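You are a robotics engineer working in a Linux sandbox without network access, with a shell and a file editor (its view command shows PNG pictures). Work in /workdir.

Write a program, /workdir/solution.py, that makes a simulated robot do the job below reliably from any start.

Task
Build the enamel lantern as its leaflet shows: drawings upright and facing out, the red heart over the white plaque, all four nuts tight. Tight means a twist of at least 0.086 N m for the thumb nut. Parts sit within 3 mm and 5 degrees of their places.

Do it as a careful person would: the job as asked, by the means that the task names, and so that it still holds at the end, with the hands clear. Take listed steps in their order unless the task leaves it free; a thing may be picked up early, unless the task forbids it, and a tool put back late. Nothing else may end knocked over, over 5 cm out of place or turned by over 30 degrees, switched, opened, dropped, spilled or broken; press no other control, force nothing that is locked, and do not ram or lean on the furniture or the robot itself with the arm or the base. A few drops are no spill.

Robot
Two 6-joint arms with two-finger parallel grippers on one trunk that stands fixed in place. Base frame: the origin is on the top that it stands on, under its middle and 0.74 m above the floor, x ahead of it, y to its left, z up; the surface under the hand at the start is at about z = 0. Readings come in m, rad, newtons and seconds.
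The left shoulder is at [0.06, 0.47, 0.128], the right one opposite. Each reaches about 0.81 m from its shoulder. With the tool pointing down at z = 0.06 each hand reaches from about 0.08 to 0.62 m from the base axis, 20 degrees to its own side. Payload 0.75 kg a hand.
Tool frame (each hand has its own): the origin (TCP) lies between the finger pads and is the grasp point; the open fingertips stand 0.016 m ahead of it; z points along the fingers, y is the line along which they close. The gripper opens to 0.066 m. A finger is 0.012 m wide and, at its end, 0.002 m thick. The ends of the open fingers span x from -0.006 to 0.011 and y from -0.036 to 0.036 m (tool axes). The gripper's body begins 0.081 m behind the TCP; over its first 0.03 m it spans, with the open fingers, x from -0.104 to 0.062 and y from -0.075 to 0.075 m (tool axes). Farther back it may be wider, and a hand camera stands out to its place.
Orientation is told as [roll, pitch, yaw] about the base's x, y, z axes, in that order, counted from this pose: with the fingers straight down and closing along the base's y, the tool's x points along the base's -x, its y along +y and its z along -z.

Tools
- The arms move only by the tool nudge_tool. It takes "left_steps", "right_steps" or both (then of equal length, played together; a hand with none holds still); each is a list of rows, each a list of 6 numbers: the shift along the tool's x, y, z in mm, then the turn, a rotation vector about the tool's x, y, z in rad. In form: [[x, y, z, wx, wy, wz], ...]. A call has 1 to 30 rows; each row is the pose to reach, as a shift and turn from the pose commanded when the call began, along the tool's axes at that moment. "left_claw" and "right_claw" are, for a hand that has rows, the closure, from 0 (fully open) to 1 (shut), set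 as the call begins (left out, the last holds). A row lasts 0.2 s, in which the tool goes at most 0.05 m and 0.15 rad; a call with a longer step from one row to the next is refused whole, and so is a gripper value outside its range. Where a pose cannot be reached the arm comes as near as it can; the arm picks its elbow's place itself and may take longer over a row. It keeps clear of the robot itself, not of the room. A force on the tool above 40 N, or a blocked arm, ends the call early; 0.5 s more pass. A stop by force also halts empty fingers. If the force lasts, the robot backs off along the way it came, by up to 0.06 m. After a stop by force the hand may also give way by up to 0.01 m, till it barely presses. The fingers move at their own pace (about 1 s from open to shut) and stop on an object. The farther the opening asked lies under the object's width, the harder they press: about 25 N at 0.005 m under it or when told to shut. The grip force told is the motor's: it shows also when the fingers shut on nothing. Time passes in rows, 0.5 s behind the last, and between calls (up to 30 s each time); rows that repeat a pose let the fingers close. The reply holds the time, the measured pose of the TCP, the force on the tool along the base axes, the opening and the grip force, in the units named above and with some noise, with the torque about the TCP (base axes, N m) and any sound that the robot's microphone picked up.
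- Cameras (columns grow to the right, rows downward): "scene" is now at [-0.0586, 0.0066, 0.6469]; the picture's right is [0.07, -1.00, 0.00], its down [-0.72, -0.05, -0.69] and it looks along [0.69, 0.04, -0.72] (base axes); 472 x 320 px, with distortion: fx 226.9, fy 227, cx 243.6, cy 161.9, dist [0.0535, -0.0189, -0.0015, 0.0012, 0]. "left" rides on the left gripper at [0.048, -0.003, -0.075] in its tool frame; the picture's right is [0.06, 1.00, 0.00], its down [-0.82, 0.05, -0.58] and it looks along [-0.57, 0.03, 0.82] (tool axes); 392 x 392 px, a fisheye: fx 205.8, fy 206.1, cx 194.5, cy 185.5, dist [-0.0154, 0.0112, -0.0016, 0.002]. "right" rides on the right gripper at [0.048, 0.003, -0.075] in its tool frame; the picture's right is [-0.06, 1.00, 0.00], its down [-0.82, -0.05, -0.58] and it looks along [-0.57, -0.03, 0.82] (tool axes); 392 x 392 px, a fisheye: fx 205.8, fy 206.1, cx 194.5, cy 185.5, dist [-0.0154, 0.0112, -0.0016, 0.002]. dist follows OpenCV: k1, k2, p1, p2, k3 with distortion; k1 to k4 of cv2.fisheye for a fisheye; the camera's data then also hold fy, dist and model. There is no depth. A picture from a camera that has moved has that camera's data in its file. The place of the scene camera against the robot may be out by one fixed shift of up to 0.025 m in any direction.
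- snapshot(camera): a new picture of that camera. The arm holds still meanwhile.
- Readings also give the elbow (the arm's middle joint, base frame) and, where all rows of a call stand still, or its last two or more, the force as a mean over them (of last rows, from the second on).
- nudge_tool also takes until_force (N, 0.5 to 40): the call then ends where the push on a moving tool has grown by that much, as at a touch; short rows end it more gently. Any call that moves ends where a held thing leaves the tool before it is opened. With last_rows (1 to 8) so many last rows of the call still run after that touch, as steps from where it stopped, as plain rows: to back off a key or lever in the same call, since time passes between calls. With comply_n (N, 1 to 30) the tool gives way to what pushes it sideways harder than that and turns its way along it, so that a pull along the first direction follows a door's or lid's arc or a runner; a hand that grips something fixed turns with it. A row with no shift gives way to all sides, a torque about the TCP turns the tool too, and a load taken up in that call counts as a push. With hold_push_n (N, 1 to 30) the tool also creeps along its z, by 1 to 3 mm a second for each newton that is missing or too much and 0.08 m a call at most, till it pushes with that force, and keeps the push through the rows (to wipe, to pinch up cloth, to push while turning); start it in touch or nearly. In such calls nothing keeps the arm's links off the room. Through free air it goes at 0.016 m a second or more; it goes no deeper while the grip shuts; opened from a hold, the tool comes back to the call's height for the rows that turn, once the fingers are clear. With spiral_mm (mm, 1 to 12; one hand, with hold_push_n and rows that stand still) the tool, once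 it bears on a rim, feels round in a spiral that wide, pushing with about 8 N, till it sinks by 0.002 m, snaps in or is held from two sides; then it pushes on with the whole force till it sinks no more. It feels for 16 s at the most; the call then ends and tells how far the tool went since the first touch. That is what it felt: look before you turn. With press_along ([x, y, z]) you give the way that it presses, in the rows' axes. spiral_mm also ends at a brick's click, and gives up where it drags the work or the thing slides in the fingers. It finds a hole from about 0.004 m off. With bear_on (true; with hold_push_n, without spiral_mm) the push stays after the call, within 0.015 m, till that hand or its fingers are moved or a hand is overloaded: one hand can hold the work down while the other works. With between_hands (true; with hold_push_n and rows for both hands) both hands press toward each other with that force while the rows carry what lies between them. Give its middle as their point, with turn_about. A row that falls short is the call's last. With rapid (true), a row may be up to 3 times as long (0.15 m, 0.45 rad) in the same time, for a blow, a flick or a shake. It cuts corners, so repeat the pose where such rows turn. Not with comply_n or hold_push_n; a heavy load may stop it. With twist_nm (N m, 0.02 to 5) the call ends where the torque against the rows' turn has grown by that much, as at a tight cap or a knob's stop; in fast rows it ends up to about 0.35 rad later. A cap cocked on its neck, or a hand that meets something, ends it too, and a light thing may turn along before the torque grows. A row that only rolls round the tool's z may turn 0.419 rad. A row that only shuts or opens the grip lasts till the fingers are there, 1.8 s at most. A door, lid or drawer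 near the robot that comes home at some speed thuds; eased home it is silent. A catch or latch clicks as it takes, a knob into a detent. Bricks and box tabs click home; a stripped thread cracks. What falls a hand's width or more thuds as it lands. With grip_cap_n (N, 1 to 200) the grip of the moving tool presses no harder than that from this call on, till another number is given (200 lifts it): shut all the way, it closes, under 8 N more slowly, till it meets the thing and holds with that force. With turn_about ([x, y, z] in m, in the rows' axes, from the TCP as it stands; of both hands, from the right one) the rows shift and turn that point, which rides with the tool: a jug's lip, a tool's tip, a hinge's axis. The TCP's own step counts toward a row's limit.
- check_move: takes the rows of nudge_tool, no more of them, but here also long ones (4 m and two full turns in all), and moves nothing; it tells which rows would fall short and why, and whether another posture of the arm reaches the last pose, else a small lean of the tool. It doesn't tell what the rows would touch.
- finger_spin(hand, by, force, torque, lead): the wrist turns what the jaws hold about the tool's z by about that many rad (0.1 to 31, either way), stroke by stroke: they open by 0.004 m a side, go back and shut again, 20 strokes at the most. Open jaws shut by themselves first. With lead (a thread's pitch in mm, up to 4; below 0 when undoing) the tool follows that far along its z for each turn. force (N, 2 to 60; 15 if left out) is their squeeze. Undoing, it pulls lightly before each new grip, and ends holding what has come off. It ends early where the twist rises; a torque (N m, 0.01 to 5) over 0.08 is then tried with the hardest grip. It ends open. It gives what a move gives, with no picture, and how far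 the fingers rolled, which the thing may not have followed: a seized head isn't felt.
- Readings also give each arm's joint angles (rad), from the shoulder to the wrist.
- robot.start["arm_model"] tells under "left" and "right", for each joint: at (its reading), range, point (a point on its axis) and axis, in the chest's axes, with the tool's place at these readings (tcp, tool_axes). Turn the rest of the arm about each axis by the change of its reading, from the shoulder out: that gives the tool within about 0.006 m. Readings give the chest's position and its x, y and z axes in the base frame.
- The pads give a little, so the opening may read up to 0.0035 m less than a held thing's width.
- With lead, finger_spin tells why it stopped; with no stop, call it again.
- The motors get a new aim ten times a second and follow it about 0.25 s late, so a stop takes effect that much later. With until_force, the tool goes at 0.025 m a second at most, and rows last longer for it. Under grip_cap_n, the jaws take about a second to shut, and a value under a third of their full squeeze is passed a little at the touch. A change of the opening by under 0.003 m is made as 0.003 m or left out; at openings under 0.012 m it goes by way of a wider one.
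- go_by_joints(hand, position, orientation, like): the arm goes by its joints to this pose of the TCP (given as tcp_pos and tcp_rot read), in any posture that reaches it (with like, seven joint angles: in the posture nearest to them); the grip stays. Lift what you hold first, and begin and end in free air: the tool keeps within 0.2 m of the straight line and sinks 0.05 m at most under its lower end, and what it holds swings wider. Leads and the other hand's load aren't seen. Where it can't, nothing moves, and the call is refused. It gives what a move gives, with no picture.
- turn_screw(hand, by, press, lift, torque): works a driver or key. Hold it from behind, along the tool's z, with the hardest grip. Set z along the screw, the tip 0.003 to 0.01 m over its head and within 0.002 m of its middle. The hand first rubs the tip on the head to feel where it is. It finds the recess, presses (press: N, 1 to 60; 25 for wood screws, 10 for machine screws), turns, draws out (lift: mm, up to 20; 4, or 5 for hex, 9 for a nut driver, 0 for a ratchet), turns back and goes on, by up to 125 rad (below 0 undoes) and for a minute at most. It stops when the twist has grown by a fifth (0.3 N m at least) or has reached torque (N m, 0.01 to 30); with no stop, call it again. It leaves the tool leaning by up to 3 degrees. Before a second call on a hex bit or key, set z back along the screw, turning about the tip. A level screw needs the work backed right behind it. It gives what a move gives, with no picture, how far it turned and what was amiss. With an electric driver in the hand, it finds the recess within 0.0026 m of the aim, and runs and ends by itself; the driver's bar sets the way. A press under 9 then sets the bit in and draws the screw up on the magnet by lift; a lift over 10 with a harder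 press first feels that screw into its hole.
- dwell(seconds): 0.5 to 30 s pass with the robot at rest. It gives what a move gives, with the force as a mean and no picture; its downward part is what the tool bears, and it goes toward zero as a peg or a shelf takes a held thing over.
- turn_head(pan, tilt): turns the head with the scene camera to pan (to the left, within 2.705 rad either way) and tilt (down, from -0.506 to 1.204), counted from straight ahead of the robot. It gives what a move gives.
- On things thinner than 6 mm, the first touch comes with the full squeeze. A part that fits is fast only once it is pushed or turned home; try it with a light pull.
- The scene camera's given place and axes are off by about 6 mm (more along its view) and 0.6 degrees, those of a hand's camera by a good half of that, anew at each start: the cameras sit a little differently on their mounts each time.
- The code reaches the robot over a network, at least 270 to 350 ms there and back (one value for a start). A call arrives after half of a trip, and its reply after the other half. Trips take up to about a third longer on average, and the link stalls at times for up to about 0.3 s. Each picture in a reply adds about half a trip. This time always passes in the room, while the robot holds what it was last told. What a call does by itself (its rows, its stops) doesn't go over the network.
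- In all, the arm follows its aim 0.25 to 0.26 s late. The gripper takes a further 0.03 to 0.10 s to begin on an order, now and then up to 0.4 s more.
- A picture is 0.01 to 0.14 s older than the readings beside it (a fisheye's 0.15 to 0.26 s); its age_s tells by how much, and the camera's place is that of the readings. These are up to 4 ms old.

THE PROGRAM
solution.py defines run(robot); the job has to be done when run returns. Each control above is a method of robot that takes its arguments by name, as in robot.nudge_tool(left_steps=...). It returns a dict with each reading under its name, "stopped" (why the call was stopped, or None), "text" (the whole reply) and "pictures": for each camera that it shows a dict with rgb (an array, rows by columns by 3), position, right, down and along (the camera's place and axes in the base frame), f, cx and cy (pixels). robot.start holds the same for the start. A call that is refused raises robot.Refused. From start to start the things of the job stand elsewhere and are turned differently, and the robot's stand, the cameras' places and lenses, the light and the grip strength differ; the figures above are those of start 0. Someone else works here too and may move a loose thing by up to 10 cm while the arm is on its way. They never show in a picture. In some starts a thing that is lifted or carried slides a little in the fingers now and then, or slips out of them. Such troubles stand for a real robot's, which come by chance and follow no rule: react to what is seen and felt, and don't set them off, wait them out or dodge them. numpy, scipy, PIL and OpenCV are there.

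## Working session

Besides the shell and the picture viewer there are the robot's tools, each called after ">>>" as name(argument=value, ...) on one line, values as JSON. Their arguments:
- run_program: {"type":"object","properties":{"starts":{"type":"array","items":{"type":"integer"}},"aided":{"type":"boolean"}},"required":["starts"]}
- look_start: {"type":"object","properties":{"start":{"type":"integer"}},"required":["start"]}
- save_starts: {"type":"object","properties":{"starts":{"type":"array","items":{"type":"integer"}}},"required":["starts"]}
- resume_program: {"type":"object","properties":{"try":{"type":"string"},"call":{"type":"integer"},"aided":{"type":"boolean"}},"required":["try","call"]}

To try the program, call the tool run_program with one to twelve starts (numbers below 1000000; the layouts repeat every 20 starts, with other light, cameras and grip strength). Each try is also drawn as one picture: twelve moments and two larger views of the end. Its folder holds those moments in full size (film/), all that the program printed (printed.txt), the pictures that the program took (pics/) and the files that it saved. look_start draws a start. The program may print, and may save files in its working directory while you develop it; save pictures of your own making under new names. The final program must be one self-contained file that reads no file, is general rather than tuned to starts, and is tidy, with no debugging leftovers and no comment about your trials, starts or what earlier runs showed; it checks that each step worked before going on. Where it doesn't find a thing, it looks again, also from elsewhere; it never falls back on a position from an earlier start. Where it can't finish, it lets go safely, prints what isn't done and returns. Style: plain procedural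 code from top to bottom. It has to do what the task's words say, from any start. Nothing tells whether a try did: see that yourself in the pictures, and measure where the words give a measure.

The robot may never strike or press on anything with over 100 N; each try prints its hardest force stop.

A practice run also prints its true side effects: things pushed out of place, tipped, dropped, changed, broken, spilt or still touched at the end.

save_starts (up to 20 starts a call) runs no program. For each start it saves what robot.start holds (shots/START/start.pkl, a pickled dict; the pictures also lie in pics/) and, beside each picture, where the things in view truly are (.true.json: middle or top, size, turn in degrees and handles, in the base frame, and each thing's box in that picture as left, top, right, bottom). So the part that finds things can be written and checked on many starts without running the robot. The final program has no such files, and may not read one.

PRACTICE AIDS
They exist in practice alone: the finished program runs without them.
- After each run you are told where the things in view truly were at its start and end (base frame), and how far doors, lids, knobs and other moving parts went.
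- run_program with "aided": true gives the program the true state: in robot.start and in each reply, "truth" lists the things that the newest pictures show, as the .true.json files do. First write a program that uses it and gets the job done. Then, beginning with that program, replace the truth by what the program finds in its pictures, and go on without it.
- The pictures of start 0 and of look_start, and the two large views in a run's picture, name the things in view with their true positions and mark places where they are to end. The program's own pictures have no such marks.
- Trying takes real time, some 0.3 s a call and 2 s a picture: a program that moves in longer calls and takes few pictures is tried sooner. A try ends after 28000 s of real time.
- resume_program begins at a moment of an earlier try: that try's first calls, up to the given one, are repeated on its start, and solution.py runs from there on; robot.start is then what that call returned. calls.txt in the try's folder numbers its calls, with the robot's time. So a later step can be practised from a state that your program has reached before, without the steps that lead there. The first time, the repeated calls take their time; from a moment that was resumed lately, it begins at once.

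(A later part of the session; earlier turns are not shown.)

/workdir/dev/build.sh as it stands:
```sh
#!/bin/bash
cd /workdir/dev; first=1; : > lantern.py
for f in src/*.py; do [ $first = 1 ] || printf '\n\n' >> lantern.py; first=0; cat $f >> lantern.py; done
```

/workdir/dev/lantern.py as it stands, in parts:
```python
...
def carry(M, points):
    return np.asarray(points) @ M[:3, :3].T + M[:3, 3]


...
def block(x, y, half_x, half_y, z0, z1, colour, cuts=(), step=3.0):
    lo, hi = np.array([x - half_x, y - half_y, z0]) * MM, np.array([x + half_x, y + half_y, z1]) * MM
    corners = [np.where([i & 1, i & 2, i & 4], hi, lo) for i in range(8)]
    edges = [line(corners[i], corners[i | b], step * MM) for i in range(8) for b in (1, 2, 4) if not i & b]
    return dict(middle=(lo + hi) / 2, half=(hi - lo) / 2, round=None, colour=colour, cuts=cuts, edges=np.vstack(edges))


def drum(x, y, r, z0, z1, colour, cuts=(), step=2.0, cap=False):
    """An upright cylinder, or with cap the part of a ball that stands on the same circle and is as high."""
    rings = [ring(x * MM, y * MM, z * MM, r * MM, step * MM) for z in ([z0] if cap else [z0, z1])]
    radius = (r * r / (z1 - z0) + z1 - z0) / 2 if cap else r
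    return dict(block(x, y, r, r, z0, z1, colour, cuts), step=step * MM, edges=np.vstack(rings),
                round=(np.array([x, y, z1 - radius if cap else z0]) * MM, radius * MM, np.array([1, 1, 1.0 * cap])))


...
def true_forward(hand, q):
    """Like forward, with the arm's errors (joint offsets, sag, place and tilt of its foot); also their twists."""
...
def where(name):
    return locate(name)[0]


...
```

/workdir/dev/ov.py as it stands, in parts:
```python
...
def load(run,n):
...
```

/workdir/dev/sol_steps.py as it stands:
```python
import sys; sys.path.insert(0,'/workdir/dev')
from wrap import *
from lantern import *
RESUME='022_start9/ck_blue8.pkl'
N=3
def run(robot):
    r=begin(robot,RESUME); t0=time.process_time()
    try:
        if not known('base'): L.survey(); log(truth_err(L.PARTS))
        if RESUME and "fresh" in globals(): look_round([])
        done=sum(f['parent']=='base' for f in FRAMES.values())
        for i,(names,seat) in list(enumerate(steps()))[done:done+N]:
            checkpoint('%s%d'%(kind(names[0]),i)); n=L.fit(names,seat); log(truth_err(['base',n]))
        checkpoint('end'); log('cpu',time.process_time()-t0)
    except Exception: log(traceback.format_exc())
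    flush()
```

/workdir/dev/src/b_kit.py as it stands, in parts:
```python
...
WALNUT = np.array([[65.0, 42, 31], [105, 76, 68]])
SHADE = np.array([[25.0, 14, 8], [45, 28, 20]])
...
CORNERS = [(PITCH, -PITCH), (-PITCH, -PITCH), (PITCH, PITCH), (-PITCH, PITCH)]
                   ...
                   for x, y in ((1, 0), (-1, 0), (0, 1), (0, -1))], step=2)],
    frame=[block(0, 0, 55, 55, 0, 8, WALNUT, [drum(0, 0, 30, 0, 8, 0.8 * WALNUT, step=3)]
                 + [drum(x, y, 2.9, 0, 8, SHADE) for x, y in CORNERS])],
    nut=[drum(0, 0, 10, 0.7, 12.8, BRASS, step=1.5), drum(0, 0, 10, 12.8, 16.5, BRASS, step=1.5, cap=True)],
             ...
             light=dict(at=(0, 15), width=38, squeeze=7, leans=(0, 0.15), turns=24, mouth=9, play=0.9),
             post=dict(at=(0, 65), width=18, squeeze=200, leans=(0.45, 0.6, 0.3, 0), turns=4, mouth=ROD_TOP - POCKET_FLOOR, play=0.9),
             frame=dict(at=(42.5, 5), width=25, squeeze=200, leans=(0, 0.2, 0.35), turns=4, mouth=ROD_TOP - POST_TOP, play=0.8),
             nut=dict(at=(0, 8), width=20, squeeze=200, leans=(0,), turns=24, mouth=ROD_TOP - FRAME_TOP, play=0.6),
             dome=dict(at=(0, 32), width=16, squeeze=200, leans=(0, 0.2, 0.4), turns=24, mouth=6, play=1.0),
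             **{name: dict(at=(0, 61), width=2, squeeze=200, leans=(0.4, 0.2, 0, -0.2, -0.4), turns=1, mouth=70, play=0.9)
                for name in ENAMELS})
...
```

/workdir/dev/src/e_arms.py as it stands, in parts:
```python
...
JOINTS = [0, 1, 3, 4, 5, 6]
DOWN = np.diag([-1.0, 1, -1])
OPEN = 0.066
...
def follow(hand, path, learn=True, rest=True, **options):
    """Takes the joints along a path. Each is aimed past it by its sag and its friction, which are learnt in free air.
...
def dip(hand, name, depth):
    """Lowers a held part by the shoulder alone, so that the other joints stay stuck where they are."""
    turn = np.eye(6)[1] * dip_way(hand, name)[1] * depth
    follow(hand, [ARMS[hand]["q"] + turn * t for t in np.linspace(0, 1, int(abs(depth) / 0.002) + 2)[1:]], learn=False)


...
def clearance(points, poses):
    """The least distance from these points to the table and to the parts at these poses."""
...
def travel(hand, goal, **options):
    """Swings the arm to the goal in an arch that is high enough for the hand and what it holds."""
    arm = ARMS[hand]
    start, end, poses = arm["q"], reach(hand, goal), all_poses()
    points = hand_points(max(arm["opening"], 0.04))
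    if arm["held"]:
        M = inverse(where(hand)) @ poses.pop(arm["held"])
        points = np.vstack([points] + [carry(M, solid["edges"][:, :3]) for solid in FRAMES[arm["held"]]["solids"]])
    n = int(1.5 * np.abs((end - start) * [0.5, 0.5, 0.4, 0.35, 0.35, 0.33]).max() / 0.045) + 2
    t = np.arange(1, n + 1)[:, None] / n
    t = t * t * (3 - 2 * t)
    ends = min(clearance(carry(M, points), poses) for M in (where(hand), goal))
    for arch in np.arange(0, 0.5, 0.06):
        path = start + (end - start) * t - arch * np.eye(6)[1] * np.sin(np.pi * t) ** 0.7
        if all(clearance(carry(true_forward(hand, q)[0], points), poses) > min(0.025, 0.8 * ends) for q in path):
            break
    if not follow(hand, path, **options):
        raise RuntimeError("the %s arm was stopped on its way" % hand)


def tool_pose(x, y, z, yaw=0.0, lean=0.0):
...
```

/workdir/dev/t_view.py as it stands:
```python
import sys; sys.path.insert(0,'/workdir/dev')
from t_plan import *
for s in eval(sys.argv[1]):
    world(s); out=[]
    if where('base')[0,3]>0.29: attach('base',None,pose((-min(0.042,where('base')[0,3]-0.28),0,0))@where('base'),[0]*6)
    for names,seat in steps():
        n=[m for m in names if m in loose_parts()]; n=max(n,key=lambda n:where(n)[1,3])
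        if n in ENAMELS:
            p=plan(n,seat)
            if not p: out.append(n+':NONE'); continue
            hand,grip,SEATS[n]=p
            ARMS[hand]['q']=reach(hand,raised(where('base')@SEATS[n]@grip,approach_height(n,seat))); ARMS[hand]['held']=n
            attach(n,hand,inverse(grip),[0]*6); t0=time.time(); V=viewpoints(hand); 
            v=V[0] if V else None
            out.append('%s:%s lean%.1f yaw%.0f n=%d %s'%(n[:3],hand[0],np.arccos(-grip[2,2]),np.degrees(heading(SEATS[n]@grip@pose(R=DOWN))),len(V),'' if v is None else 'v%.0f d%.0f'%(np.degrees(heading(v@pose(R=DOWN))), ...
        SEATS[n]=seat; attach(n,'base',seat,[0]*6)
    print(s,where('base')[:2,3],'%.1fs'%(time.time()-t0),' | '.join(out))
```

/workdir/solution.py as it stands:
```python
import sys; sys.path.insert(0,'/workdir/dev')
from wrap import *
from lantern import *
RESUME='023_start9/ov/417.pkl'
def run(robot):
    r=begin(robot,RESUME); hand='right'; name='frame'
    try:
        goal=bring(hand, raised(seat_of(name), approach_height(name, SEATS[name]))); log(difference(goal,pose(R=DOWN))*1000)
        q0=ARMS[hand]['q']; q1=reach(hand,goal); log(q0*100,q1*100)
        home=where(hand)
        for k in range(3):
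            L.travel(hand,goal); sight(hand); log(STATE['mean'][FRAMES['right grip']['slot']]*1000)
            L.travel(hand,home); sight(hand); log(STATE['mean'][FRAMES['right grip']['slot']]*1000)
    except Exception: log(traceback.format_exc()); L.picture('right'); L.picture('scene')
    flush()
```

View /workdir/start0/pics/000_scene.png

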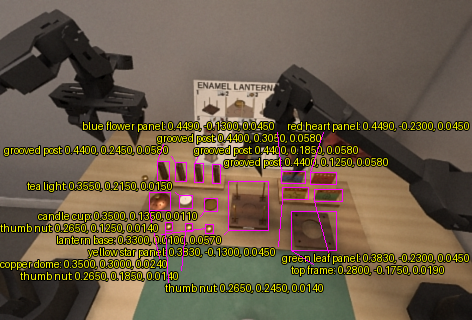

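```bash
cd /workdir; python - <<'E'
import re
p='dev/src/b_kit.py'; s=open(p).read()
s=s.replace("""frame=[block(0, 0, 55, 55, 0, 8, WALNUT, [drum(0, 0, 30, 0, 8, 0.8 * WALNUT, step=3)]
                 + [drum(x, y, 2.9, 0, 8, SHADE) for x, y in CORNERS])],""","""frame=[block(0, 0, 55, 55, 2, 8, WALNUT, [drum(0, 0, 29.75, 2, 8, 0.8 * WALNUT, step=3)]
                 + [drum(x, y, 3, 2, 8, SHADE) for x, y in CORNERS])],""")
s=s.replace("frame=dict(at=(42.5, 5)","frame=dict(at=(42.5, 0)")
open(p,'w').write(s)
E
bash dev/build.sh; cp dev/sol_steps.py solution.py; sed -i "s#^RESUME=.*#RESUME='023_start9/ck_frame10.pkl'#; s/^N=.*/N=1/" solution.py; python - <<'E'
import json
T=json.load(open('/workdir/shots/9/pics/000_scene.true.json'))
print([k for k in T])
for t in T['things']: print({k:v for k,v in t.items() if k not in('box',)})
E
```

```text
['time_s', 'things']
{'name': 'lantern base', 'centre': [0.18, 0.01, 0.057], 'size': [0.116, 0.116, 0.102], 'yaw': -90.0, 'tilt': 0, 'foot_top_z': [0.006, 0.109]}
{'name': 'candle cup', 'centre': [0.218, 0.141, 0.011], 'size': [0.043, 0.043, 0.01], 'yaw': -151.0, 'tilt': 0, 'foot_top_z': [0.006, 0.016]}
{'name': 'tea light', 'centre': [0.205, 0.215, 0.015], 'size': [0.038, 0.038, 0.018], 'yaw': 90.0, 'tilt': 0, 'foot_top_z': [0.006, 0.024]}
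{'name': 'grooved post', 'centre': [0.29, 0.125, 0.058], 'size': [0.018, 0.018, 0.075], 'yaw': -90.0, 'tilt': 0, 'foot_top_z': [0.02, 0.095]}
{'name': 'grooved post', 'centre': [0.29, 0.185, 0.058], 'size': [0.018, 0.018, 0.075], 'yaw': -90.0, 'tilt': 0, 'foot_top_z': [0.02, 0.095]}
{'name': 'grooved post', 'centre': [0.29, 0.245, 0.058], 'size': [0.018, 0.018, 0.075], 'yaw': -90.0, 'tilt': 0, 'foot_top_z': [0.02, 0.095]}
{'name': 'grooved post', 'centre': [0.29, 0.305, 0.058], 'size': [0.018, 0.018, 0.075], 'yaw': -90.0, 'tilt': 0, 'foot_top_z': [0.02, 0.095]}
{'name': 'red heart panel', 'centre': [0.299, -0.23, 0.045], 'size': [0.07, 0.002, 0.069], 'yaw': -90.0, 'tilt': 3, 'foot_top_z': [0.01, 0.079]}
{'name': 'yellow star panel', 'centre': [0.233, -0.13, 0.045], 'size': [0.07, 0.002, 0.069], 'yaw': -90.0, 'tilt': 3, 'foot_top_z': [0.01, 0.079]}
{'name': 'green leaf panel', 'centre': [0.233, -0.23, 0.045], 'size': [0.07, 0.002, 0.069], 'yaw': -90.0, 'tilt': 3, 'foot_top_z': [0.01, 0.079]}
{'name': 'blue flower panel', 'centre': [0.299, -0.13, 0.045], 'size': [0.07, 0.002, 0.069], 'yaw': -90.0, 'tilt': 3, 'foot_top_z': [0.01, 0.079]}
{'name': 'top frame', 'centre': [0.13, -0.175, 0.019], 'size': [0.11, 0.11, 0.008], 'yaw': -90.0, 'tilt': 0, 'foot_top_z': [0.015, 0.023]}
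{'name': 'copper dome', 'centre': [0.304, 0.395, 0.018], 'size': [0.066, 0.066, 0.036], 'yaw': 147.0, 'tilt': 0, 'foot_top_z': [0.0, 0.036]}
{'name': 'thumb nut', 'centre': [0.115, 0.125, 0.014], 'size': [0.02, 0.02, 0.016], 'yaw': 90.0, 'tilt': 0, 'foot_top_z': [0.006, 0.023]}
{'name': 'thumb nut', 'centre': [0.115, 0.185, 0.014], 'size': [0.02, 0.02, 0.016], 'yaw': 90.0, 'tilt': 0, 'foot_top_z': [0.006, 0.023]}
{'name': 'thumb nut', 'centre': [0.115, 0.245, 0.014], 'size': [0.02, 0.02, 0.016], 'yaw': 90.0, 'tilt': 0, 'foot_top_z': [0.006, 0.023]}
```

>>> resume_program(try="023_start9", call=408, aided=true)

```text
start 9: the program ran to its end; ended at 1148 s after 98 calls; force stops 0; side effects: lantern frame is still touched; picture: runs/025_start9/film.png
truly, at the start (base frame, m): lantern base middle [0.18, 0.01, 0.057], turned -90.0 degrees; candle cup middle [0.218, 0.141, 0.011], turned -151.0 degrees; tea light middle [0.205, 0.215, 0.015], turned 90.0 degrees; grooved post middle [0.29, 0.125, 0.058], turned -90.0 degrees; grooved post middle [0.29, 0.185, 0.058], turned -90.0 degrees; grooved post middle [0.29, 0.245, 0.058], turned -90.0 degrees; grooved post middle [0.29, 0.305, 0.058], turned -90.0 degrees; red heart panel middle [0.299, -0.23, 0.045], turned -90.0 degrees; yellow star panel middle [0.233, -0.13, 0.045], turned -90.0 degrees; green leaf panel middle [0.233, -0.23, 0.045], turned -90.0 degrees; blue flower panel middle [0.299, -0.13, 0.045], turned -90.0 degrees; top frame middle [0.13, -0.175, 0.019], turned -90.0 degrees; copper dome middle [0.304, 0.395, 0.018], turned 147.0 degrees; thumb nut middle [0.115, 0.125, 0.014], turned 90.0 degrees; thumb nut middle [0.115, 0.185, 0.014], turned 90.0 degrees; thumb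 nut middle [0.115, 0.245, 0.014], turned 90.0 degrees
truly, at the end (base frame, m): lantern base middle [0.18, 0.012, 0.057], turned -89.0 degrees; candle cup middle [0.179, 0.012, 0.027], turned 131.0 degrees; tea light middle [0.178, 0.011, 0.032], turned -72.0 degrees; grooved post middle [0.138, 0.053, 0.057], turned -89.0 degrees; grooved post middle [0.221, 0.053, 0.057], turned -88.0 degrees; grooved post middle [0.139, -0.029, 0.057], turned -89.0 degrees; grooved post middle [0.221, -0.029, 0.057], turned -180.0 degrees; red heart panel middle [0.181, 0.028, 0.046], turned -85.0 degrees; yellow star panel middle [0.178, -0.095, 0.017], turned -38.0 degrees; green leaf panel middle [0.221, 0.012, 0.059], turned 91.0 degrees; blue flower panel middle [0.175, 0.033, 0.076], turned -116.0 degrees; top frame middle [0.181, 0.013, 0.141], turned -88.0 degrees; copper dome middle [0.304, 0.395, 0.018], turned 147.0 degrees; thumb nut middle [0.115, 0.125, 0.014], turned 90.0 degrees; thumb nut middle [0.115, 0.185, 0.014], turned 90.0 degrees; thumb nut middle [0.115, 0.245, 0.014], turned 90.0 degrees
```

```bash
cd /workdir; sed -E 's/ +/ /g; s/\[ /[/g' runs/025_start9/log.txt | cut -c1-190 | head -150
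```

```text
[408 0s] CHECKPOINT frame10
[408 0s] plan frame right [88. -177.8 26. 0. 0. 1567.7]
[409 964s] travel r 10 at [87.5 -177.5 69.7] miss [-0.5 0.3 -1.3] dq [0.6 4.6 -0.2 2. -2.4 4.9] F [0.1 1.2 -1.3] op 66.0
[410 964s] pic right frame=0.59
[411 967s] glide r 4 at [88.4 -177.6 48.8] miss [1.2 -0.7 0.2] dq [-1. -1.6 1.4 -6. 0.8 3.8] F [1.4 0.9 -1.1] op 41.0
[412 967s] pic right frame=0.58
[413 971s] glide r 7 at [87.8 -179.1 28.3] miss [0.6 -1.9 1.6] dq [-2.5 -10.3 6.6 -0.1 1.1 -0.1] F [-0.8 -1.2 -1. ] op 41.0
[414 974s] settle r 11 at [88.5 -176.4 26.4] miss [1.2 0.8 -0.3] dq [-5. 2.4 -2. 2.4 -1.9 -4.2] F [-0.2 4. -1.4] op 41.0
[416 980s] glide r 12 at [87.2 -173.7 73.7] miss [-1. 2. 2.1] dq [-0.3 -0.9 -7.1 7.5 3.6 -3.2] F [-0.3 1.9 -0.3] op 24.7
[417 980s] pic right frame=0.68
[418 986s] travel r 15 at [135.1 8.2 135.6] miss [-3.8 0.6 -4.6] dq [5. 8.3 2. 7.2 -1.8 -9.2] F [0.6 0.6 0. ] op 24.7
[419 986s] pic right post4=0.26 frame=0.73
[420 988s] glide r 1 at [137.3 7. 132.8] miss [-1.7 -0.6 -1.4] dq [1.4 -0.8 6.1 4.7 -3. -2.5] F [0.1 0.5 -1. ] op 24.7
[421 988s] line_up frame [1.8 0.5 -8.9 1.3 -4.5 -2.9] sd [0.6 0.7 0.5 4. 3.2 4. ]
[421 988s] pic right post4=0.27 frame=0.73
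[422 993s] settle r 11 at [139.5 7.8 125.4] miss [0.4 0.1 1.7] dq [-2.5 -0.2 -5.3 4.6 5.5 -3.1] F [-0.1 1. 0.2] op 24.7
[423 993s] line_up frame [-0.3 -0.1 -1.5 -1. -3.9 0.3] sd [0.6 0.7 0.5 3.8 3. 4. ]
[423 993s] pic right post4=0.26 frame=0.74
[424 996s] dip r 6 at [139.2 7.9 120. ] miss [-0.1 0.4 6.5] dq [-0. -13.2 -0.2 1.1 -0.6 0.9] F [-0.8 -1.5 4.1] op 24.7
[424 996s] dipped -0.535830342039495
[425 996s] seen NOT IN -0.3166177121687874 [0. 0.2 14.7 7.3 6. -1.8]
[425 996s] pic right frame=0.70
[426 999s] glide r 4 at [139.3 6.9 142.3] miss [0. -1. -2.3] dq [-0.1 -0. 7.6 -0.8 -3.7 -0. ] F [0.3 0.5 -0.3] op 24.7
[427 999s] pic right post4=0.28 frame=0.72
[428 1002s] glide r 1 at [140.3 5.9 135.9] miss [1.2 -1.8 1.8] dq [-2.3 -6.2 4.1 -1.6 3.2 -0.2] F [-1. -6.2 -1.9] op 24.7
[429 1002s] line_up frame [-1.2 2. -12.4 1. 1.5 2.2] sd [0.6 0.7 0.5 3.8 2.9 4. ]
[429 1002s] pic right post4=0.17 frame=0.71
[430 1006s] settle r 11 at [138.8 8.9 123.1] miss [-0.4 1.1 -0.5] dq [-0.3 4. -5.2 3.7 0.8 -0.6] F [-0.5 2.4 -0.3] op 24.7
[431 1006s] line_up frame [0.5 -1. 0.6 -1.1 -3. 0.3] sd [0.6 0.7 0.5 3.7 2.8 4.1]
[431 1006s] pic right post4=0.27 frame=0.73
[432 1011s] settle r 11 at [139.8 9. 123.7] miss [0.6 1.1 0.1] dq [-0. 3.3 -6. -1.9 1.1 -3.6] F [0.7 3.1 -0.5] op 24.7
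[433 1011s] line_up frame [-0.6 -1.3 -0.2 -1.5 2.3 -3.7] sd [0.6 0.7 0.5 3.6 2.7 4.1]
[433 1011s] pic right post4=0.32 frame=0.76
[434 1015s] settle r 11 at [138.9 7.9 123. ] miss [-0.3 0. -0.6] dq [0.1 0.9 0.4 1.5 -0.4 1.2] F [-1.2 1.5 -0.2] op 24.7
[435 1015s] line_up frame [0.4 0. 0.6 0.3 -1.3 1.4] sd [0.6 0.7 0.5 3.6 2.6 4.1]
[435 1015s] pic right frame=0.75
[436 1018s] dip r 5 at [138.9 8.3 120. ] miss [0.1 0.7 6.8] dq [-0.5 -12.8 -1.9 1. -0.1 -0.6] F [-0.6 -4.8 -0.1] op 24.7
[436 1018s] dipped -0.21199418107699375
[437 1018s] seen NOT IN -0.15543621128864815 [-0.3 0.5 14.8 10. 3.1 -1.3]
[437 1018s] pic right frame=0.73
[438 1022s] glide r 5 at [139.1 10.5 151.1] miss [0.2 2.1 -1.5] dq [0.5 6.4 -5.7 -0.4 -3.8 0.5] F [1. 7.5 0.3] op 24.7
[439 1022s] pic right post4=0.24 frame=0.70
[440 1024s] glide r 2 at [138.9 7. 136.2] miss [-0.3 -0.9 2.2] dq [-0.2 -5.5 1.8 1. 2.5 -0.8] F [-0.6 -2.7 -1.3] op 24.7
[441 1024s] line_up frame [0.3 0.9 -12.6 -1.5 -0.8 -0.4] sd [0.6 0.7 0.5 3.6 2.8 4.2]
[441 1024s] pic right post4=0.23 frame=0.71
[442 1029s] settle r 11 at [139.3 7.3 123.9] miss [0.1 -0.6 0.4] dq [0.4 -0.9 0.3 -1.8 2.8 -0.9] F [-0.3 -0.5 -0.8] op 24.7
[443 1029s] line_up frame [-0.1 0.7 -0.4 2.3 1.6 -1.6] sd [0.6 0.7 0.5 3.6 2.7 4.3]
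[443 1029s] pic right frame=0.74
[444 1033s] settle r 11 at [140. 8.2 123.9] miss [0.7 0.2 0.4] dq [-1. -1.3 0.9 -1.1 -2.5 -2.4] F [0.3 1. 0.6] op 24.7
[445 1033s] line_up frame [-0.8 -0.3 -0.4 -2.7 1.6 -1.5] sd [0.6 0.7 0.5 3.5 2.6 4.3]
[445 1033s] pic right frame=0.74
[446 1038s] settle r 11 at [138.5 7.5 122.8] miss [-0.8 -0.5 -0.7] dq [-0.1 1.1 0.7 3.6 2.3 -1.9] F [-0.3 -1.1 -0.9] op 24.7
[447 1038s] line_up frame [0.8 0.5 0.9 3.2 -4. -1.4] sd [0.7 0.7 0.5 3.5 2.6 4.3]
[447 1038s] pic right frame=0.72
[448 1042s] settle r 11 at [139.2 7.5 123.6] miss [-0.1 -0.5 0.1] dq [-0.7 0.6 -1.1 1.6 3.9 2.6] F [-0.7 -2.2 -1.3] op 24.7
[449 1042s] line_up frame [0.1 0.7 0. 3.2 -1.9 3.5] sd [0.7 0.7 0.5 3.5 2.5 4.3]
[449 1042s] pic right frame=0.74
[450 1047s] settle r 11 at [139.3 8.1 124. ] miss [0. 0.1 0.4] dq [-0. 0.1 -1.7 -0. 1.7 0.5] F [0.3 0.1 -1.8] op 24.7
[451 1047s] line_up frame [-0. -0. -0.4 0. 0.1 0.5] sd [0.7 0.7 0.5 3.5 2.5 4.4]
[451 1047s] pic right frame=0.74
[452 1050s] dip r 6 at [139.4 9.3 119.6] miss [0.2 1.5 6.5] dq [-0.8 -11. -4. 2. -1.9 -1. ] F [-1.3 -4.8 -1.5] op 24.7
[452 1050s] dipped -0.5602871426178824
[453 1050s] seen NOT IN -0.5607219391442209 [0.2 1.3 14.4 -2.5 2.9 -0.6]
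[453 1050s] pic right frame=0.72
[454 1053s] glide r 4 at [139.7 9.7 141.6] miss [0.2 0.4 -0.8] dq [0.7 -0. 2.8 -2.5 -5.2 0.8] F [1.5 6.2 0.3] op 24.7
[455 1053s] pic right post4=0.29 frame=0.71
[456 1056s] glide r 1 at [139.3 7.7 134.6] miss [0.1 -0.2 0.6] dq [0.5 -0.8 -0.5 -1.9 1.8 1.3] F [0.8 3.2 -1.1] op 24.7
[457 1056s] line_up frame [-0.1 0.3 -11.2 -0.6 1.8 0.6] sd [0.7 0.7 0.5 3.5 2.5 4.4]
[457 1056s] pic right post4=0.22 frame=0.73
[458 1060s] settle r 11 at [139. 6.5 122.3] miss [-0.3 -1.5 -1.2] dq [0.4 -0.2 4.7 -0.9 1.9 2.2] F [-0.4 -1.7 -1.9] op 24.7
[459 1060s] line_up frame [0.3 1.7 1.2 5.7 0.1 1.6] sd [0.7 0.7 0.5 3.5 2.5 4.5]
[459 1060s] pic right frame=0.74
[460 1065s] settle r 11 at [139.2 7.8 122.7] miss [-0.1 -0.3 -0.8] dq [0.6 3.6 -3.1 -1.2 5. -2.7] F [0.7 -2.6 -1.4] op 24.7
[461 1065s] line_up frame [0.1 0.2 0.8 5. 0.3 -3.5] sd [0.7 0.7 0.5 3.5 2.5 4.5]
[461 1065s] pic right frame=0.74
[462 1068s] dip r 5 at [139.2 8.8 119.5] miss [0.1 1.3 6.5] dq [-0.3 -14. 1.1 1.1 -6.6 1.6] F [-0.8 -2.8 0.9] op 24.7
[462 1068s] dipped -0.5305823480422772
[463 1068s] seen NOT IN -0.5027001787568236 [0. 0.9 14.5 7.4 1.2 1.4]
[463 1068s] pic right frame=0.71
[464 1071s] glide r 4 at [139.3 9.1 142.5] miss [0. 0.3 0.4] dq [0.3 -0.6 -0.3 -0.6 -1.2 0.3] F [-0.2 0.4 -1.6] op 24.7
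[465 1071s] pic right post4=0.29 frame=0.71
[466 1074s] glide r 1 at [139.6 9.3 134.7] miss [0.4 1.2 0.8] dq [-0.6 2.9 -7.6 0.3 2.4 -3.8] F [0.4 0.6 -1.4] op 24.7
[467 1074s] line_up frame [-0.4 -1.3 -11.3 -2.6 -0.3 -3.1] sd [0.7 0.7 0.5 3.6 2.7 4.6]
[467 1074s] pic right post4=0.19 frame=0.73
[468 1078s] settle r 11 at [138.7 7.9 123.6] miss [-0.6 -0.2 0.2] dq [0.5 -4.8 7.3 1.3 -6.9 4.3] F [0. 0.8 -1.2] op 24.7
[469 1078s] line_up frame [0.6 0.4 -0.2 -4.7 -0.3 3.9] sd [0.7 0.7 0.5 3.6 2.6 4.6]
[469 1078s] pic right frame=0.73
[470 1083s] settle r 11 at [140.3 7.7 121.1] miss [1. -0.5 -2.3] dq [-2.7 3.5 2.1 1.2 -1. -2.9] F [0.3 -0.7 -3.5] op 24.7
[471 1083s] line_up frame [-1. 0.6 2.4 4.3 -1.9 -0.1] sd [0.7 0.7 0.5 3.6 2.6 4.6]
[471 1083s] pic right frame=0.72
[472 1087s] settle r 11 at [138. 9.2 125. ] miss [-1.3 1. 1.6] dq [3.4 -0.2 -5.1 -1.3 2.2 2.3] F [-0.3 0.9 -1.5] op 24.7
[473 1087s] line_up frame [1.2 -1.1 -1.7 -2.9 1.9 -1.2] sd [0.7 0.7 0.5 3.5 2.6 4.7]
[473 1087s] pic right frame=0.73
[474 1092s] settle r 11 at [139.2 8.5 124.5] miss [-0.1 0.3 1.1] dq [-0.3 -0.7 -2.5 1.3 1.6 -0.6] F [0.1 0.4 0.6] op 24.7
[475 1092s] line_up frame [0.1 -0.3 -1. -2. -1. -0.2] sd [0.7 0.7 0.5 3.5 2.5 4.7]
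[475 1092s] pic right frame=0.74
[476 1095s] dip r 6 at [139.2 9.2 119.3] miss [0.1 1. 6.3] dq [-0.7 -8.2 -7.9 1.7 5. -0.6] F [0. -0.4 0.5] op 24.7
[476 1095s] dipped -0.7931467185946506
[477 1095s] seen NOT IN -0.6314162698909109 [-0. 1.1 14.4 4.2 4.6 0.1]
[477 1095s] pic right frame=0.73
[478 1098s] glide r 5 at [139.3 8.2 148.9] miss [0.1 -1. -0.7] dq [-0.1 -0. 2.8 -0.9 2.2 1. ] F [-0.5 -1.9 -2.6] op 24.7
[479 1098s] pic right post4=0.39 frame=0.70
[480 1101s] glide r 2 at [138.1 7.9 133.9] miss [-1.1 -0.3 0.2] dq [3.1 -1.6 2.2 -2.3 -0.1 3.9] F [-1. -2.9 -1.4] op 24.7
[481 1101s] line_up frame [1.1 0.4 -10.8 0.7 2.6 0.6] sd [0.7 0.7 0.5 3.7 2.7 4.8]
[481 1101s] pic right frame=0.73
[482 1105s] settle r 11 at [140.2 8.2 123.5] miss [0.9 -0.1 0.3] dq [-2.1 -0.7 0.2 0.6 -0.7 -1.4] F [0. -1.9 -1.3] op 24.7
[483 1105s] line_up frame [-0.9 0.2 -0.2 -1.3 -0.3 0.8] sd [0.7 0.7 0.5 3.6 2.6 4.8]
[483 1105s] pic right frame=0.75
[484 1110s] settle r 11 at [138.9 8.4 123.7] miss [-0.4 0.1 0.5] dq [0. 1.4 -3.9 1.8 4.5 -1.3] F [0. -3.7 -1.7] op 24.7
[485 1110s] line_up frame [0.4 -0.1 -0.4 1.7 -1.8 -1.1] sd [0.7 0.7 0.5 3.6 2.6 4.8]
[485 1110s] pic right frame=0.74
[486 1113s] dip r 6 at [139.2 10. 118.6] miss [0.4 1.9 5.7] dq [-0.7 -8.1 -6.5 1. -1.4 1.4] F [-0.8 -1.3 1.3] op 24.7
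[486 1113s] dipped -1.2731281445828442
[487 1113s] seen NOT IN -1.1549497831866566 [-0. 1.7 13.8 2.2 3.6 -1.5]
[487 1113s] pic right frame=0.72
[488 1116s] glide r 4 at [139.1 9.3 139.9] miss [-0.2 -0.7 -0.7] dq [0.2 -2.8 7. -0.1 -4.1 -1.7] F [-0.3 -1.6 -1.7] op 24.7
[489 1116s] pic right post4=0.08 frame=0.72
[490 1118s] glide r 1 at [139.5 8.4 133.2] miss [0.3 0.1 -0.4] dq [-1.2 -0.1 1.4 1.6 -2.3 -1.7] F [-0.3 -3.7 -2.8] op 24.7
[491 1118s] line_up frame [-0.3 -0.1 -10. -1.3 -1.5 -0.4] sd [0.7 0.8 0.5 3.7 2.7 4.9]
[491 1118s] pic right frame=0.73
[492 1123s] settle r 11 at [139.4 8.9 124. ] miss [0.1 0.6 0.9] dq [-0.7 2.6 -7.4 1.5 5.7 1.7] F [-0.4 1.3 -0.3] op 24.7
[493 1123s] line_up frame [-0.1 -0.4 -0.8 0.7 -1.2 2.6] sd [0.7 0.8 0.5 3.6 2.6 4.9]
[493 1123s] pic right frame=0.73
[494 1128s] settle r 11 at [139.2 8.7 123.9] miss [-0.1 0.3 0.8] dq [0.6 1.2 -4.6 -0.9 3.9 0.1] F [0.3 -1.5 -1.1] op 24.7
[495 1128s] line_up frame [0.1 -0.3 -0.8 0.5 1. -0.5] sd [0.7 0.8 0.5 3.6 2.6 5. ]
[495 1128s] pic right frame=0.74
[496 1131s] dip r 6 at [139.2 10.1 118.6] miss [0.1 1.7 6. ] dq [-0. -9.1 -5.7 0.7 -1.1 0.1] F [-1. -1.4 1.3] op 24.7
[496 1131s] dipped -1.0286701737223374
[497 1131s] seen NOT IN -1.0203391513816524 [-0. 1.8 14. -5.1 0.8 0.2]
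[497 1131s] pic right frame=0.75
[498 1134s] glide r 4 at [139.2 10.3 144.8] miss [-0. 0.2 0.6] dq [0.5 -5.6 7.1 -0.8 -8.7 -1.5] F [0.7 1.8 -0.2] op 24.7
[499 1134s] pic right post4=0.20 frame=0.71
[500 1137s] glide r 2 at [139. 9.1 134. ] miss [-0.2 0.8 0.4] dq [0.5 1.6 -4.2 0.5 1.1 2.3] F [-0.1 2.1 -0.8] op 24.7
[501 1137s] line_up frame [0.2 -0.7 -10.9 -2.8 -0.1 2. ] sd [0.7 0.8 0.5 3.6 2.5 5. ]
[501 1137s] pic right frame=0.74
[502 1141s] settle r 11 at [139.2 8.6 124.2] miss [-0.1 0.2 1.1] dq [0.4 2. -7.1 -0.5 7.2 -1.7] F [-1.4 -5.4 -1.5] op 24.7
[503 1141s] line_up frame [0.1 -0.2 -1.1 1.6 0.1 -2.1] sd [0.7 0.8 0.5 3.6 2.5 5. ]
[503 1141s] pic right frame=0.75
[504 1145s] dip r 6 at [139.1 10. 118.6] miss [0.1 1.7 6. ] dq [-0.1 -7.9 -7.7 1.3 1.2 0.1] F [1. 2.4 3.8] op 24.7
[504 1145s] dipped -1.0465614486435126
[505 1145s] seen NOT IN -0.9586334852154654 [-0.1 1.6 14. 0.9 2.8 1.3]
[505 1145s] pic right frame=0.75
[506 1148s] glide r 5 at [139.3 11.5 147.9] miss [0.2 1.4 -1.3] dq [0.9 6.2 -6.3 -2.1 -0.2 -1.2] F [0.1 5.1 0.3] op 24.7
[506 1148s] Traceback (most recent call last):
 File "solution.py", line 13, in run
 checkpoint('%s%d'%(kind(names[0]),i)); n=L.fit(names,seat); log(truth_err(['base',n]))
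 ~~~~~^^^^^^^^^^^^
 File "/workdir/dev/lantern.py", line 1146, in fit
 insert(hand)
 ~~~~~~^^^^^^
```

View /workdir/runs/025_start9/film.png

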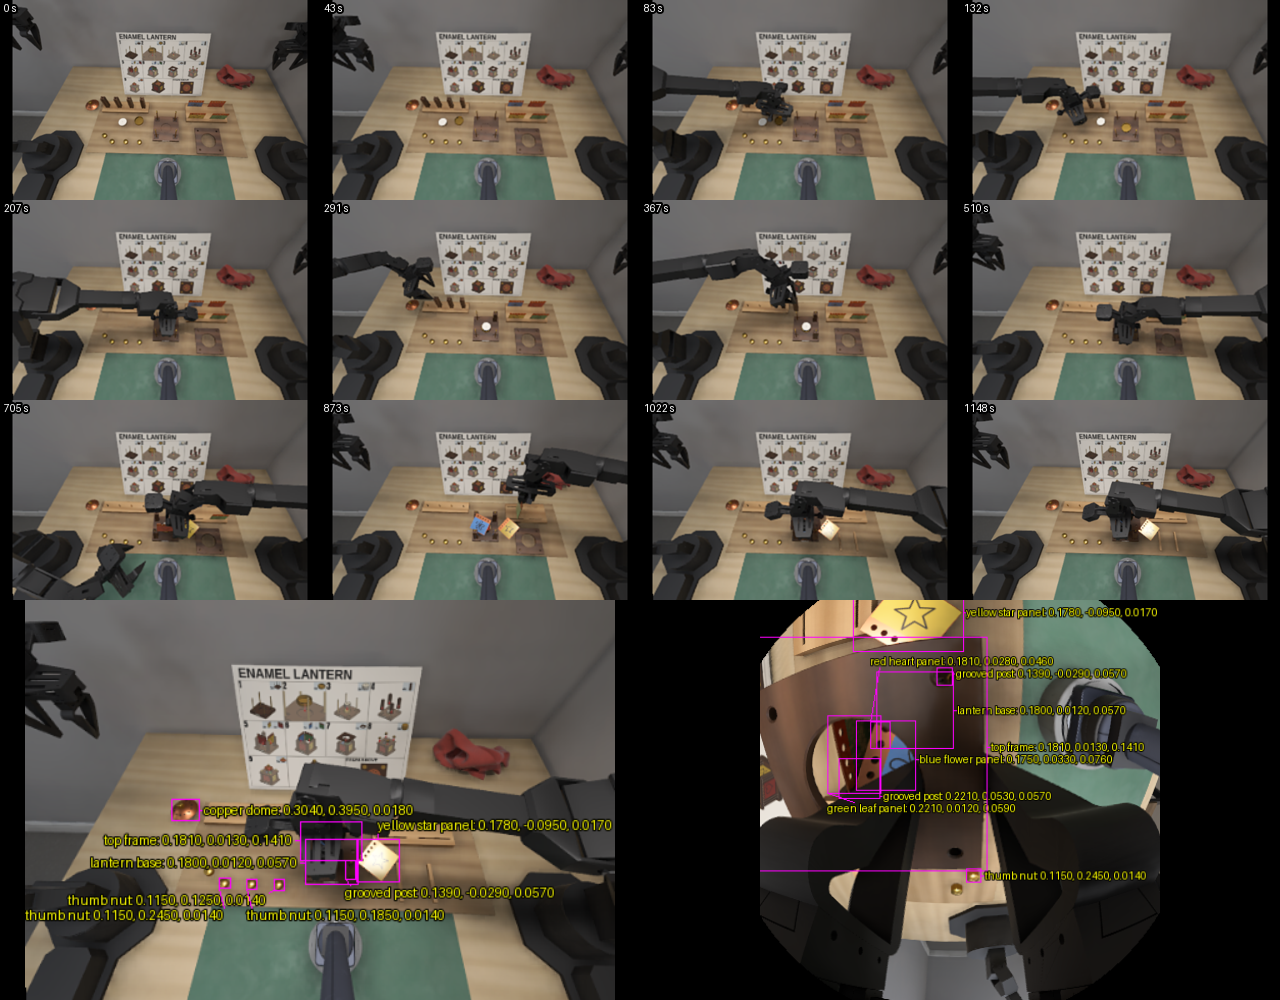

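```bash
cd /workdir; python - <<'E'
p='dev/src/e_arms.py'; s=open(p).read()
a=s.index("    n = int(1.5 * np.abs((end - start) * [0.5"); b=s.index("    if not follow(hand, path, **options):\n        raise RuntimeError(\"the %s arm was stopped")
s=s[:a]+'''    n = int(1.5 * np.abs((end - start) * [0.5, 0.5, 0.4, 0.35, 0.35, 0.33]).max() / 0.045) + 2
    t = np.clip(np.arange(-12, n + 13) / n, 0, 1)[:, None]
    path = start + (end - start) * t * t * (3 - 2 * t)
    room = min([0.025] + [0.8 * clearance(carry(M, points), poses) for M in (where(hand), goal)])
    need = np.zeros(len(path))
    for i in range(13, n + 12):
        while need[i] < 0.55 and clearance(carry(true_forward(hand, path[i] - need[i] * SHOULDER)[0], points), poses) < room:
            need[i] += 0.02
    rows = np.arange(len(path))
    lift = (need - 0.05 * np.maximum(np.abs(rows - rows[:, None]) - 1, 0)).max(1)
    path = (path - lift[:, None] * SHOULDER)[np.r_[lift[:13] > 0, np.ones(n, bool), lift[n + 12:-1] > 0]]
'''+s[b:]
s=s.replace("Swings the arm to the goal in an arch that is high enough for the hand and what it holds.","Swings the arm to the goal, lifted by the shoulder where the hand or what it holds needs the room.")
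s=s.replace("DOWN = np.diag([-1.0, 1, -1])","SHOULDER, WRIST = np.eye(6)[[1, 5]]\nDOWN = np.diag([-1.0, 1, -1])")
s=s.replace("turn = np.eye(6)[1] * dip_way","turn = SHOULDER * dip_way")
open(p,'w').write(s)
p='dev/src/b_kit.py'; s=open(p).read()
s=s.replace("post=dict(at=(0, 65)","post=dict(at=(0, 58)").replace("dict(at=(0, 61), width=2","dict(at=(0, 51), width=2")
open(p,'w').write(s)
E
bash dev/build.sh; python dev/t_view.py "[9,4,0]"; python dev/t_plan.py "[9,4,0,3]"; python - <<'E'
import pickle,numpy as np
st=pickle.load(open('/workdir/shots/4/start.pkl','rb'))
m=st['arm_model']['left']
for k in ('range','point','axis'): print(k,np.round(m[k],3).tolist())
print(m['tcp'],m['tool_axes'])
E
```

```text
9 [0.18 0.01] 0.9s yel:r lean0.4 yaw180 n=13 v-91 d233 | red:r lean0.4 yaw90 n=26 v-31 d263 | blu:r lean0.4 yaw-0 n=19 v-91 d202 | gre:r lean0.4 yaw90 n=25 v-46 d233
4 [ 0.23 -0.04] 0.9s yel:r lean0.4 yaw180 n=13 v-91 d233 | red:r lean0.4 yaw90 n=19 v-120 d233 | blu:r lean0.4 yaw-0 n=19 v-91 d202 | gre:r lean0.4 yaw90 n=25 v-46 d233
0 [0.29 0.01] 0.8s yel:r lean0.4 yaw180 n=18 v-91 d233 | red:r lean0.4 yaw90 n=28 v-31 d233 | blu:r lean0.4 yaw-0 n=19 v-91 d202 | gre:r lean0.4 yaw90 n=26 v-31 d233
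9 [0.18 0.01] 12s cu:l0.0/-15/-90 li:l0.0/-60/-90 po:l0.5/0/-90 po:l0.5/0/-90 po:l0.5/-90/-90 po:l0.5/-90/-90 ye:r0.4/90/180 re:r0.4/90/90 bl:r0.4/90/-0 gr:r0.4/-90/90 fr:r0.0/90/90 nu:l0.0/-75/-75 nu:l0.0/-75/-75 nu:l0.0/-75/-75 do:l0.0/-15/-75
4 [ 0.23 -0.04] 13s cu:l0.0/-45/-90 li:l0.0/-60/-90 po:l0.5/0/-90 po:l0.5/0/-90 po:l0.5/-90/-90 po:l0.5/-90/-90 ye:r0.4/90/180 re:r0.4/90/90 bl:r0.4/90/-0 gr:r0.4/-90/90 fr:r0.0/90/90 nu:r0.0/105/75 nu:l0.0/-45/-60 nu:l0.0/-75/-75 do:l0.0/-45/-75
0 [0.33 0.01] 12s cu:l0.0/15/-90 li:l0.0/-45/-90 po:l0.5/0/-90 po:l0.5/0/-90 po:l0.5/0/-90 po:l0.5/0/-90 ye:r0.4/-90/0 re:r0.4/90/90 bl:r0.4/-90/-180 gr:r0.4/-90/90 fr:r0.0/90/90 nu:l0.0/-75/-60 nu:l0.0/-75/-60 nu:l0.0/-45/-60 do:l0.0/-30/-60
3 [ 0.29 -0.01] 12s cu:l0.0/-45/-90 li:l0.0/-60/-90 po:l0.5/0/-90 po:l0.5/0/-90 po:l0.5/0/-90 po:l0.5/-90/-90 ye:r0.4/90/180 re:r0.4/90/90 bl:r0.4/90/-0 gr:r0.4/-90/90 fr:r0.0/90/90 nu:l0.0/-60/-75 nu:l0.0/-75/-60 nu:l0.0/-60/-60 do:l0.0/-15/-60
range [[-3.054, 3.054], [-1.815, 1.222], [0.0, 0.0], [0.035, 3.107], [-3.054, 3.054], [-1.833, 2.199], [-3.054, 3.054]]
point [[0.06, 0.47, -0.048], [0.06, 0.47, 0.0], [0.06, 0.47, 0.0], [0.094, 0.444, 0.303], [0.251, 0.32, 0.312], [0.33, 0.259, 0.316], [0.328, 0.26, 0.211]]
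axis [[0.0, 0.0, -1.0], [0.616, 0.788, 0.0], [0.0, 0.0, 0.0], [0.616, 0.788, 0.0], [-0.787, 0.615, -0.044], [0.616, 0.788, -0.002], [0.017, -0.011, 1.0]]
[0.3267, 0.2612, 0.1164] [[-0.9999, 0.0024, 0.0159], [0.0025, 0.9999, 0.0111], [-0.0158, 0.0111, -0.9998]]
```

```bash
cd /workdir; cp dev/sol_steps.py solution.py; sed -i "s#^RESUME=.*#RESUME=None#; s/^N=.*/N=11/" solution.py
```

```text
(no output)
```

>>> run_program(starts=[4], aided=true)

```text
start 4: the program ran to its end; ended at 1057 s after 469 calls; force stops 0; side effects: none; picture: runs/026_start4/film.png
truly, at the start (base frame, m): lantern base middle [0.23, -0.04, 0.057], turned -90.0 degrees; candle cup middle [0.25, 0.065, 0.011], turned 107.0 degrees; tea light middle [0.233, 0.135, 0.015], turned -42.0 degrees; grooved post middle [0.34, 0.075, 0.058], turned -90.0 degrees; grooved post middle [0.34, 0.135, 0.058], turned -90.0 degrees; grooved post middle [0.34, 0.195, 0.058], turned -90.0 degrees; grooved post middle [0.34, 0.255, 0.058], turned -90.0 degrees; red heart panel middle [0.349, -0.28, 0.045], turned -90.0 degrees; yellow star panel middle [0.283, -0.18, 0.045], turned -90.0 degrees; green leaf panel middle [0.283, -0.28, 0.045], turned -90.0 degrees; blue flower panel middle [0.349, -0.18, 0.045], turned -90.0 degrees; top frame middle [0.18, -0.225, 0.019], turned -90.0 degrees; copper dome middle [0.249, 0.323, 0.021], turned 41.0 degrees; thumb nut middle [0.165, 0.075, 0.014], turned 90.0 degrees; thumb nut middle [0.254, 0.22, 0.014], turned 138.0 degrees; thumb nut middle [0.165, 0.195, 0.014], turned 90.0 degrees
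truly, at the end (base frame, m): lantern base middle [0.23, -0.039, 0.057], turned -90.0 degrees; candle cup middle [0.229, -0.039, 0.027], turned 60.0 degrees; tea light middle [0.229, -0.039, 0.032], turned -71.0 degrees; grooved post middle [0.189, 0.002, 0.057], turned -90.0 degrees; grooved post middle [0.271, 0.002, 0.057], turned -90.0 degrees; grooved post middle [0.189, -0.081, 0.057], turned -90.0 degrees; grooved post middle [0.271, -0.08, 0.057], turned -91.0 degrees; red heart panel middle [0.189, -0.039, 0.059], turned -90.0 degrees; yellow star panel middle [0.23, -0.08, 0.059], turned 0.0 degrees; green leaf panel middle [0.271, -0.038, 0.059], turned 91.0 degrees; blue flower panel middle [0.229, 0.002, 0.059], turned -180.0 degrees; top frame middle [0.23, -0.039, 0.098], turned -90.0 degrees; copper dome middle [0.249, 0.324, 0.021], turned 41.0 degrees; thumb nut middle [0.165, 0.075, 0.014], turned 90.0 degrees; thumb nut middle [0.254, 0.22, 0.014], turned 138.0 degrees; thumb nut middle [0.165, 0.195, 0.014], turned 90.0 degrees
the light is no longer in the left hand
```

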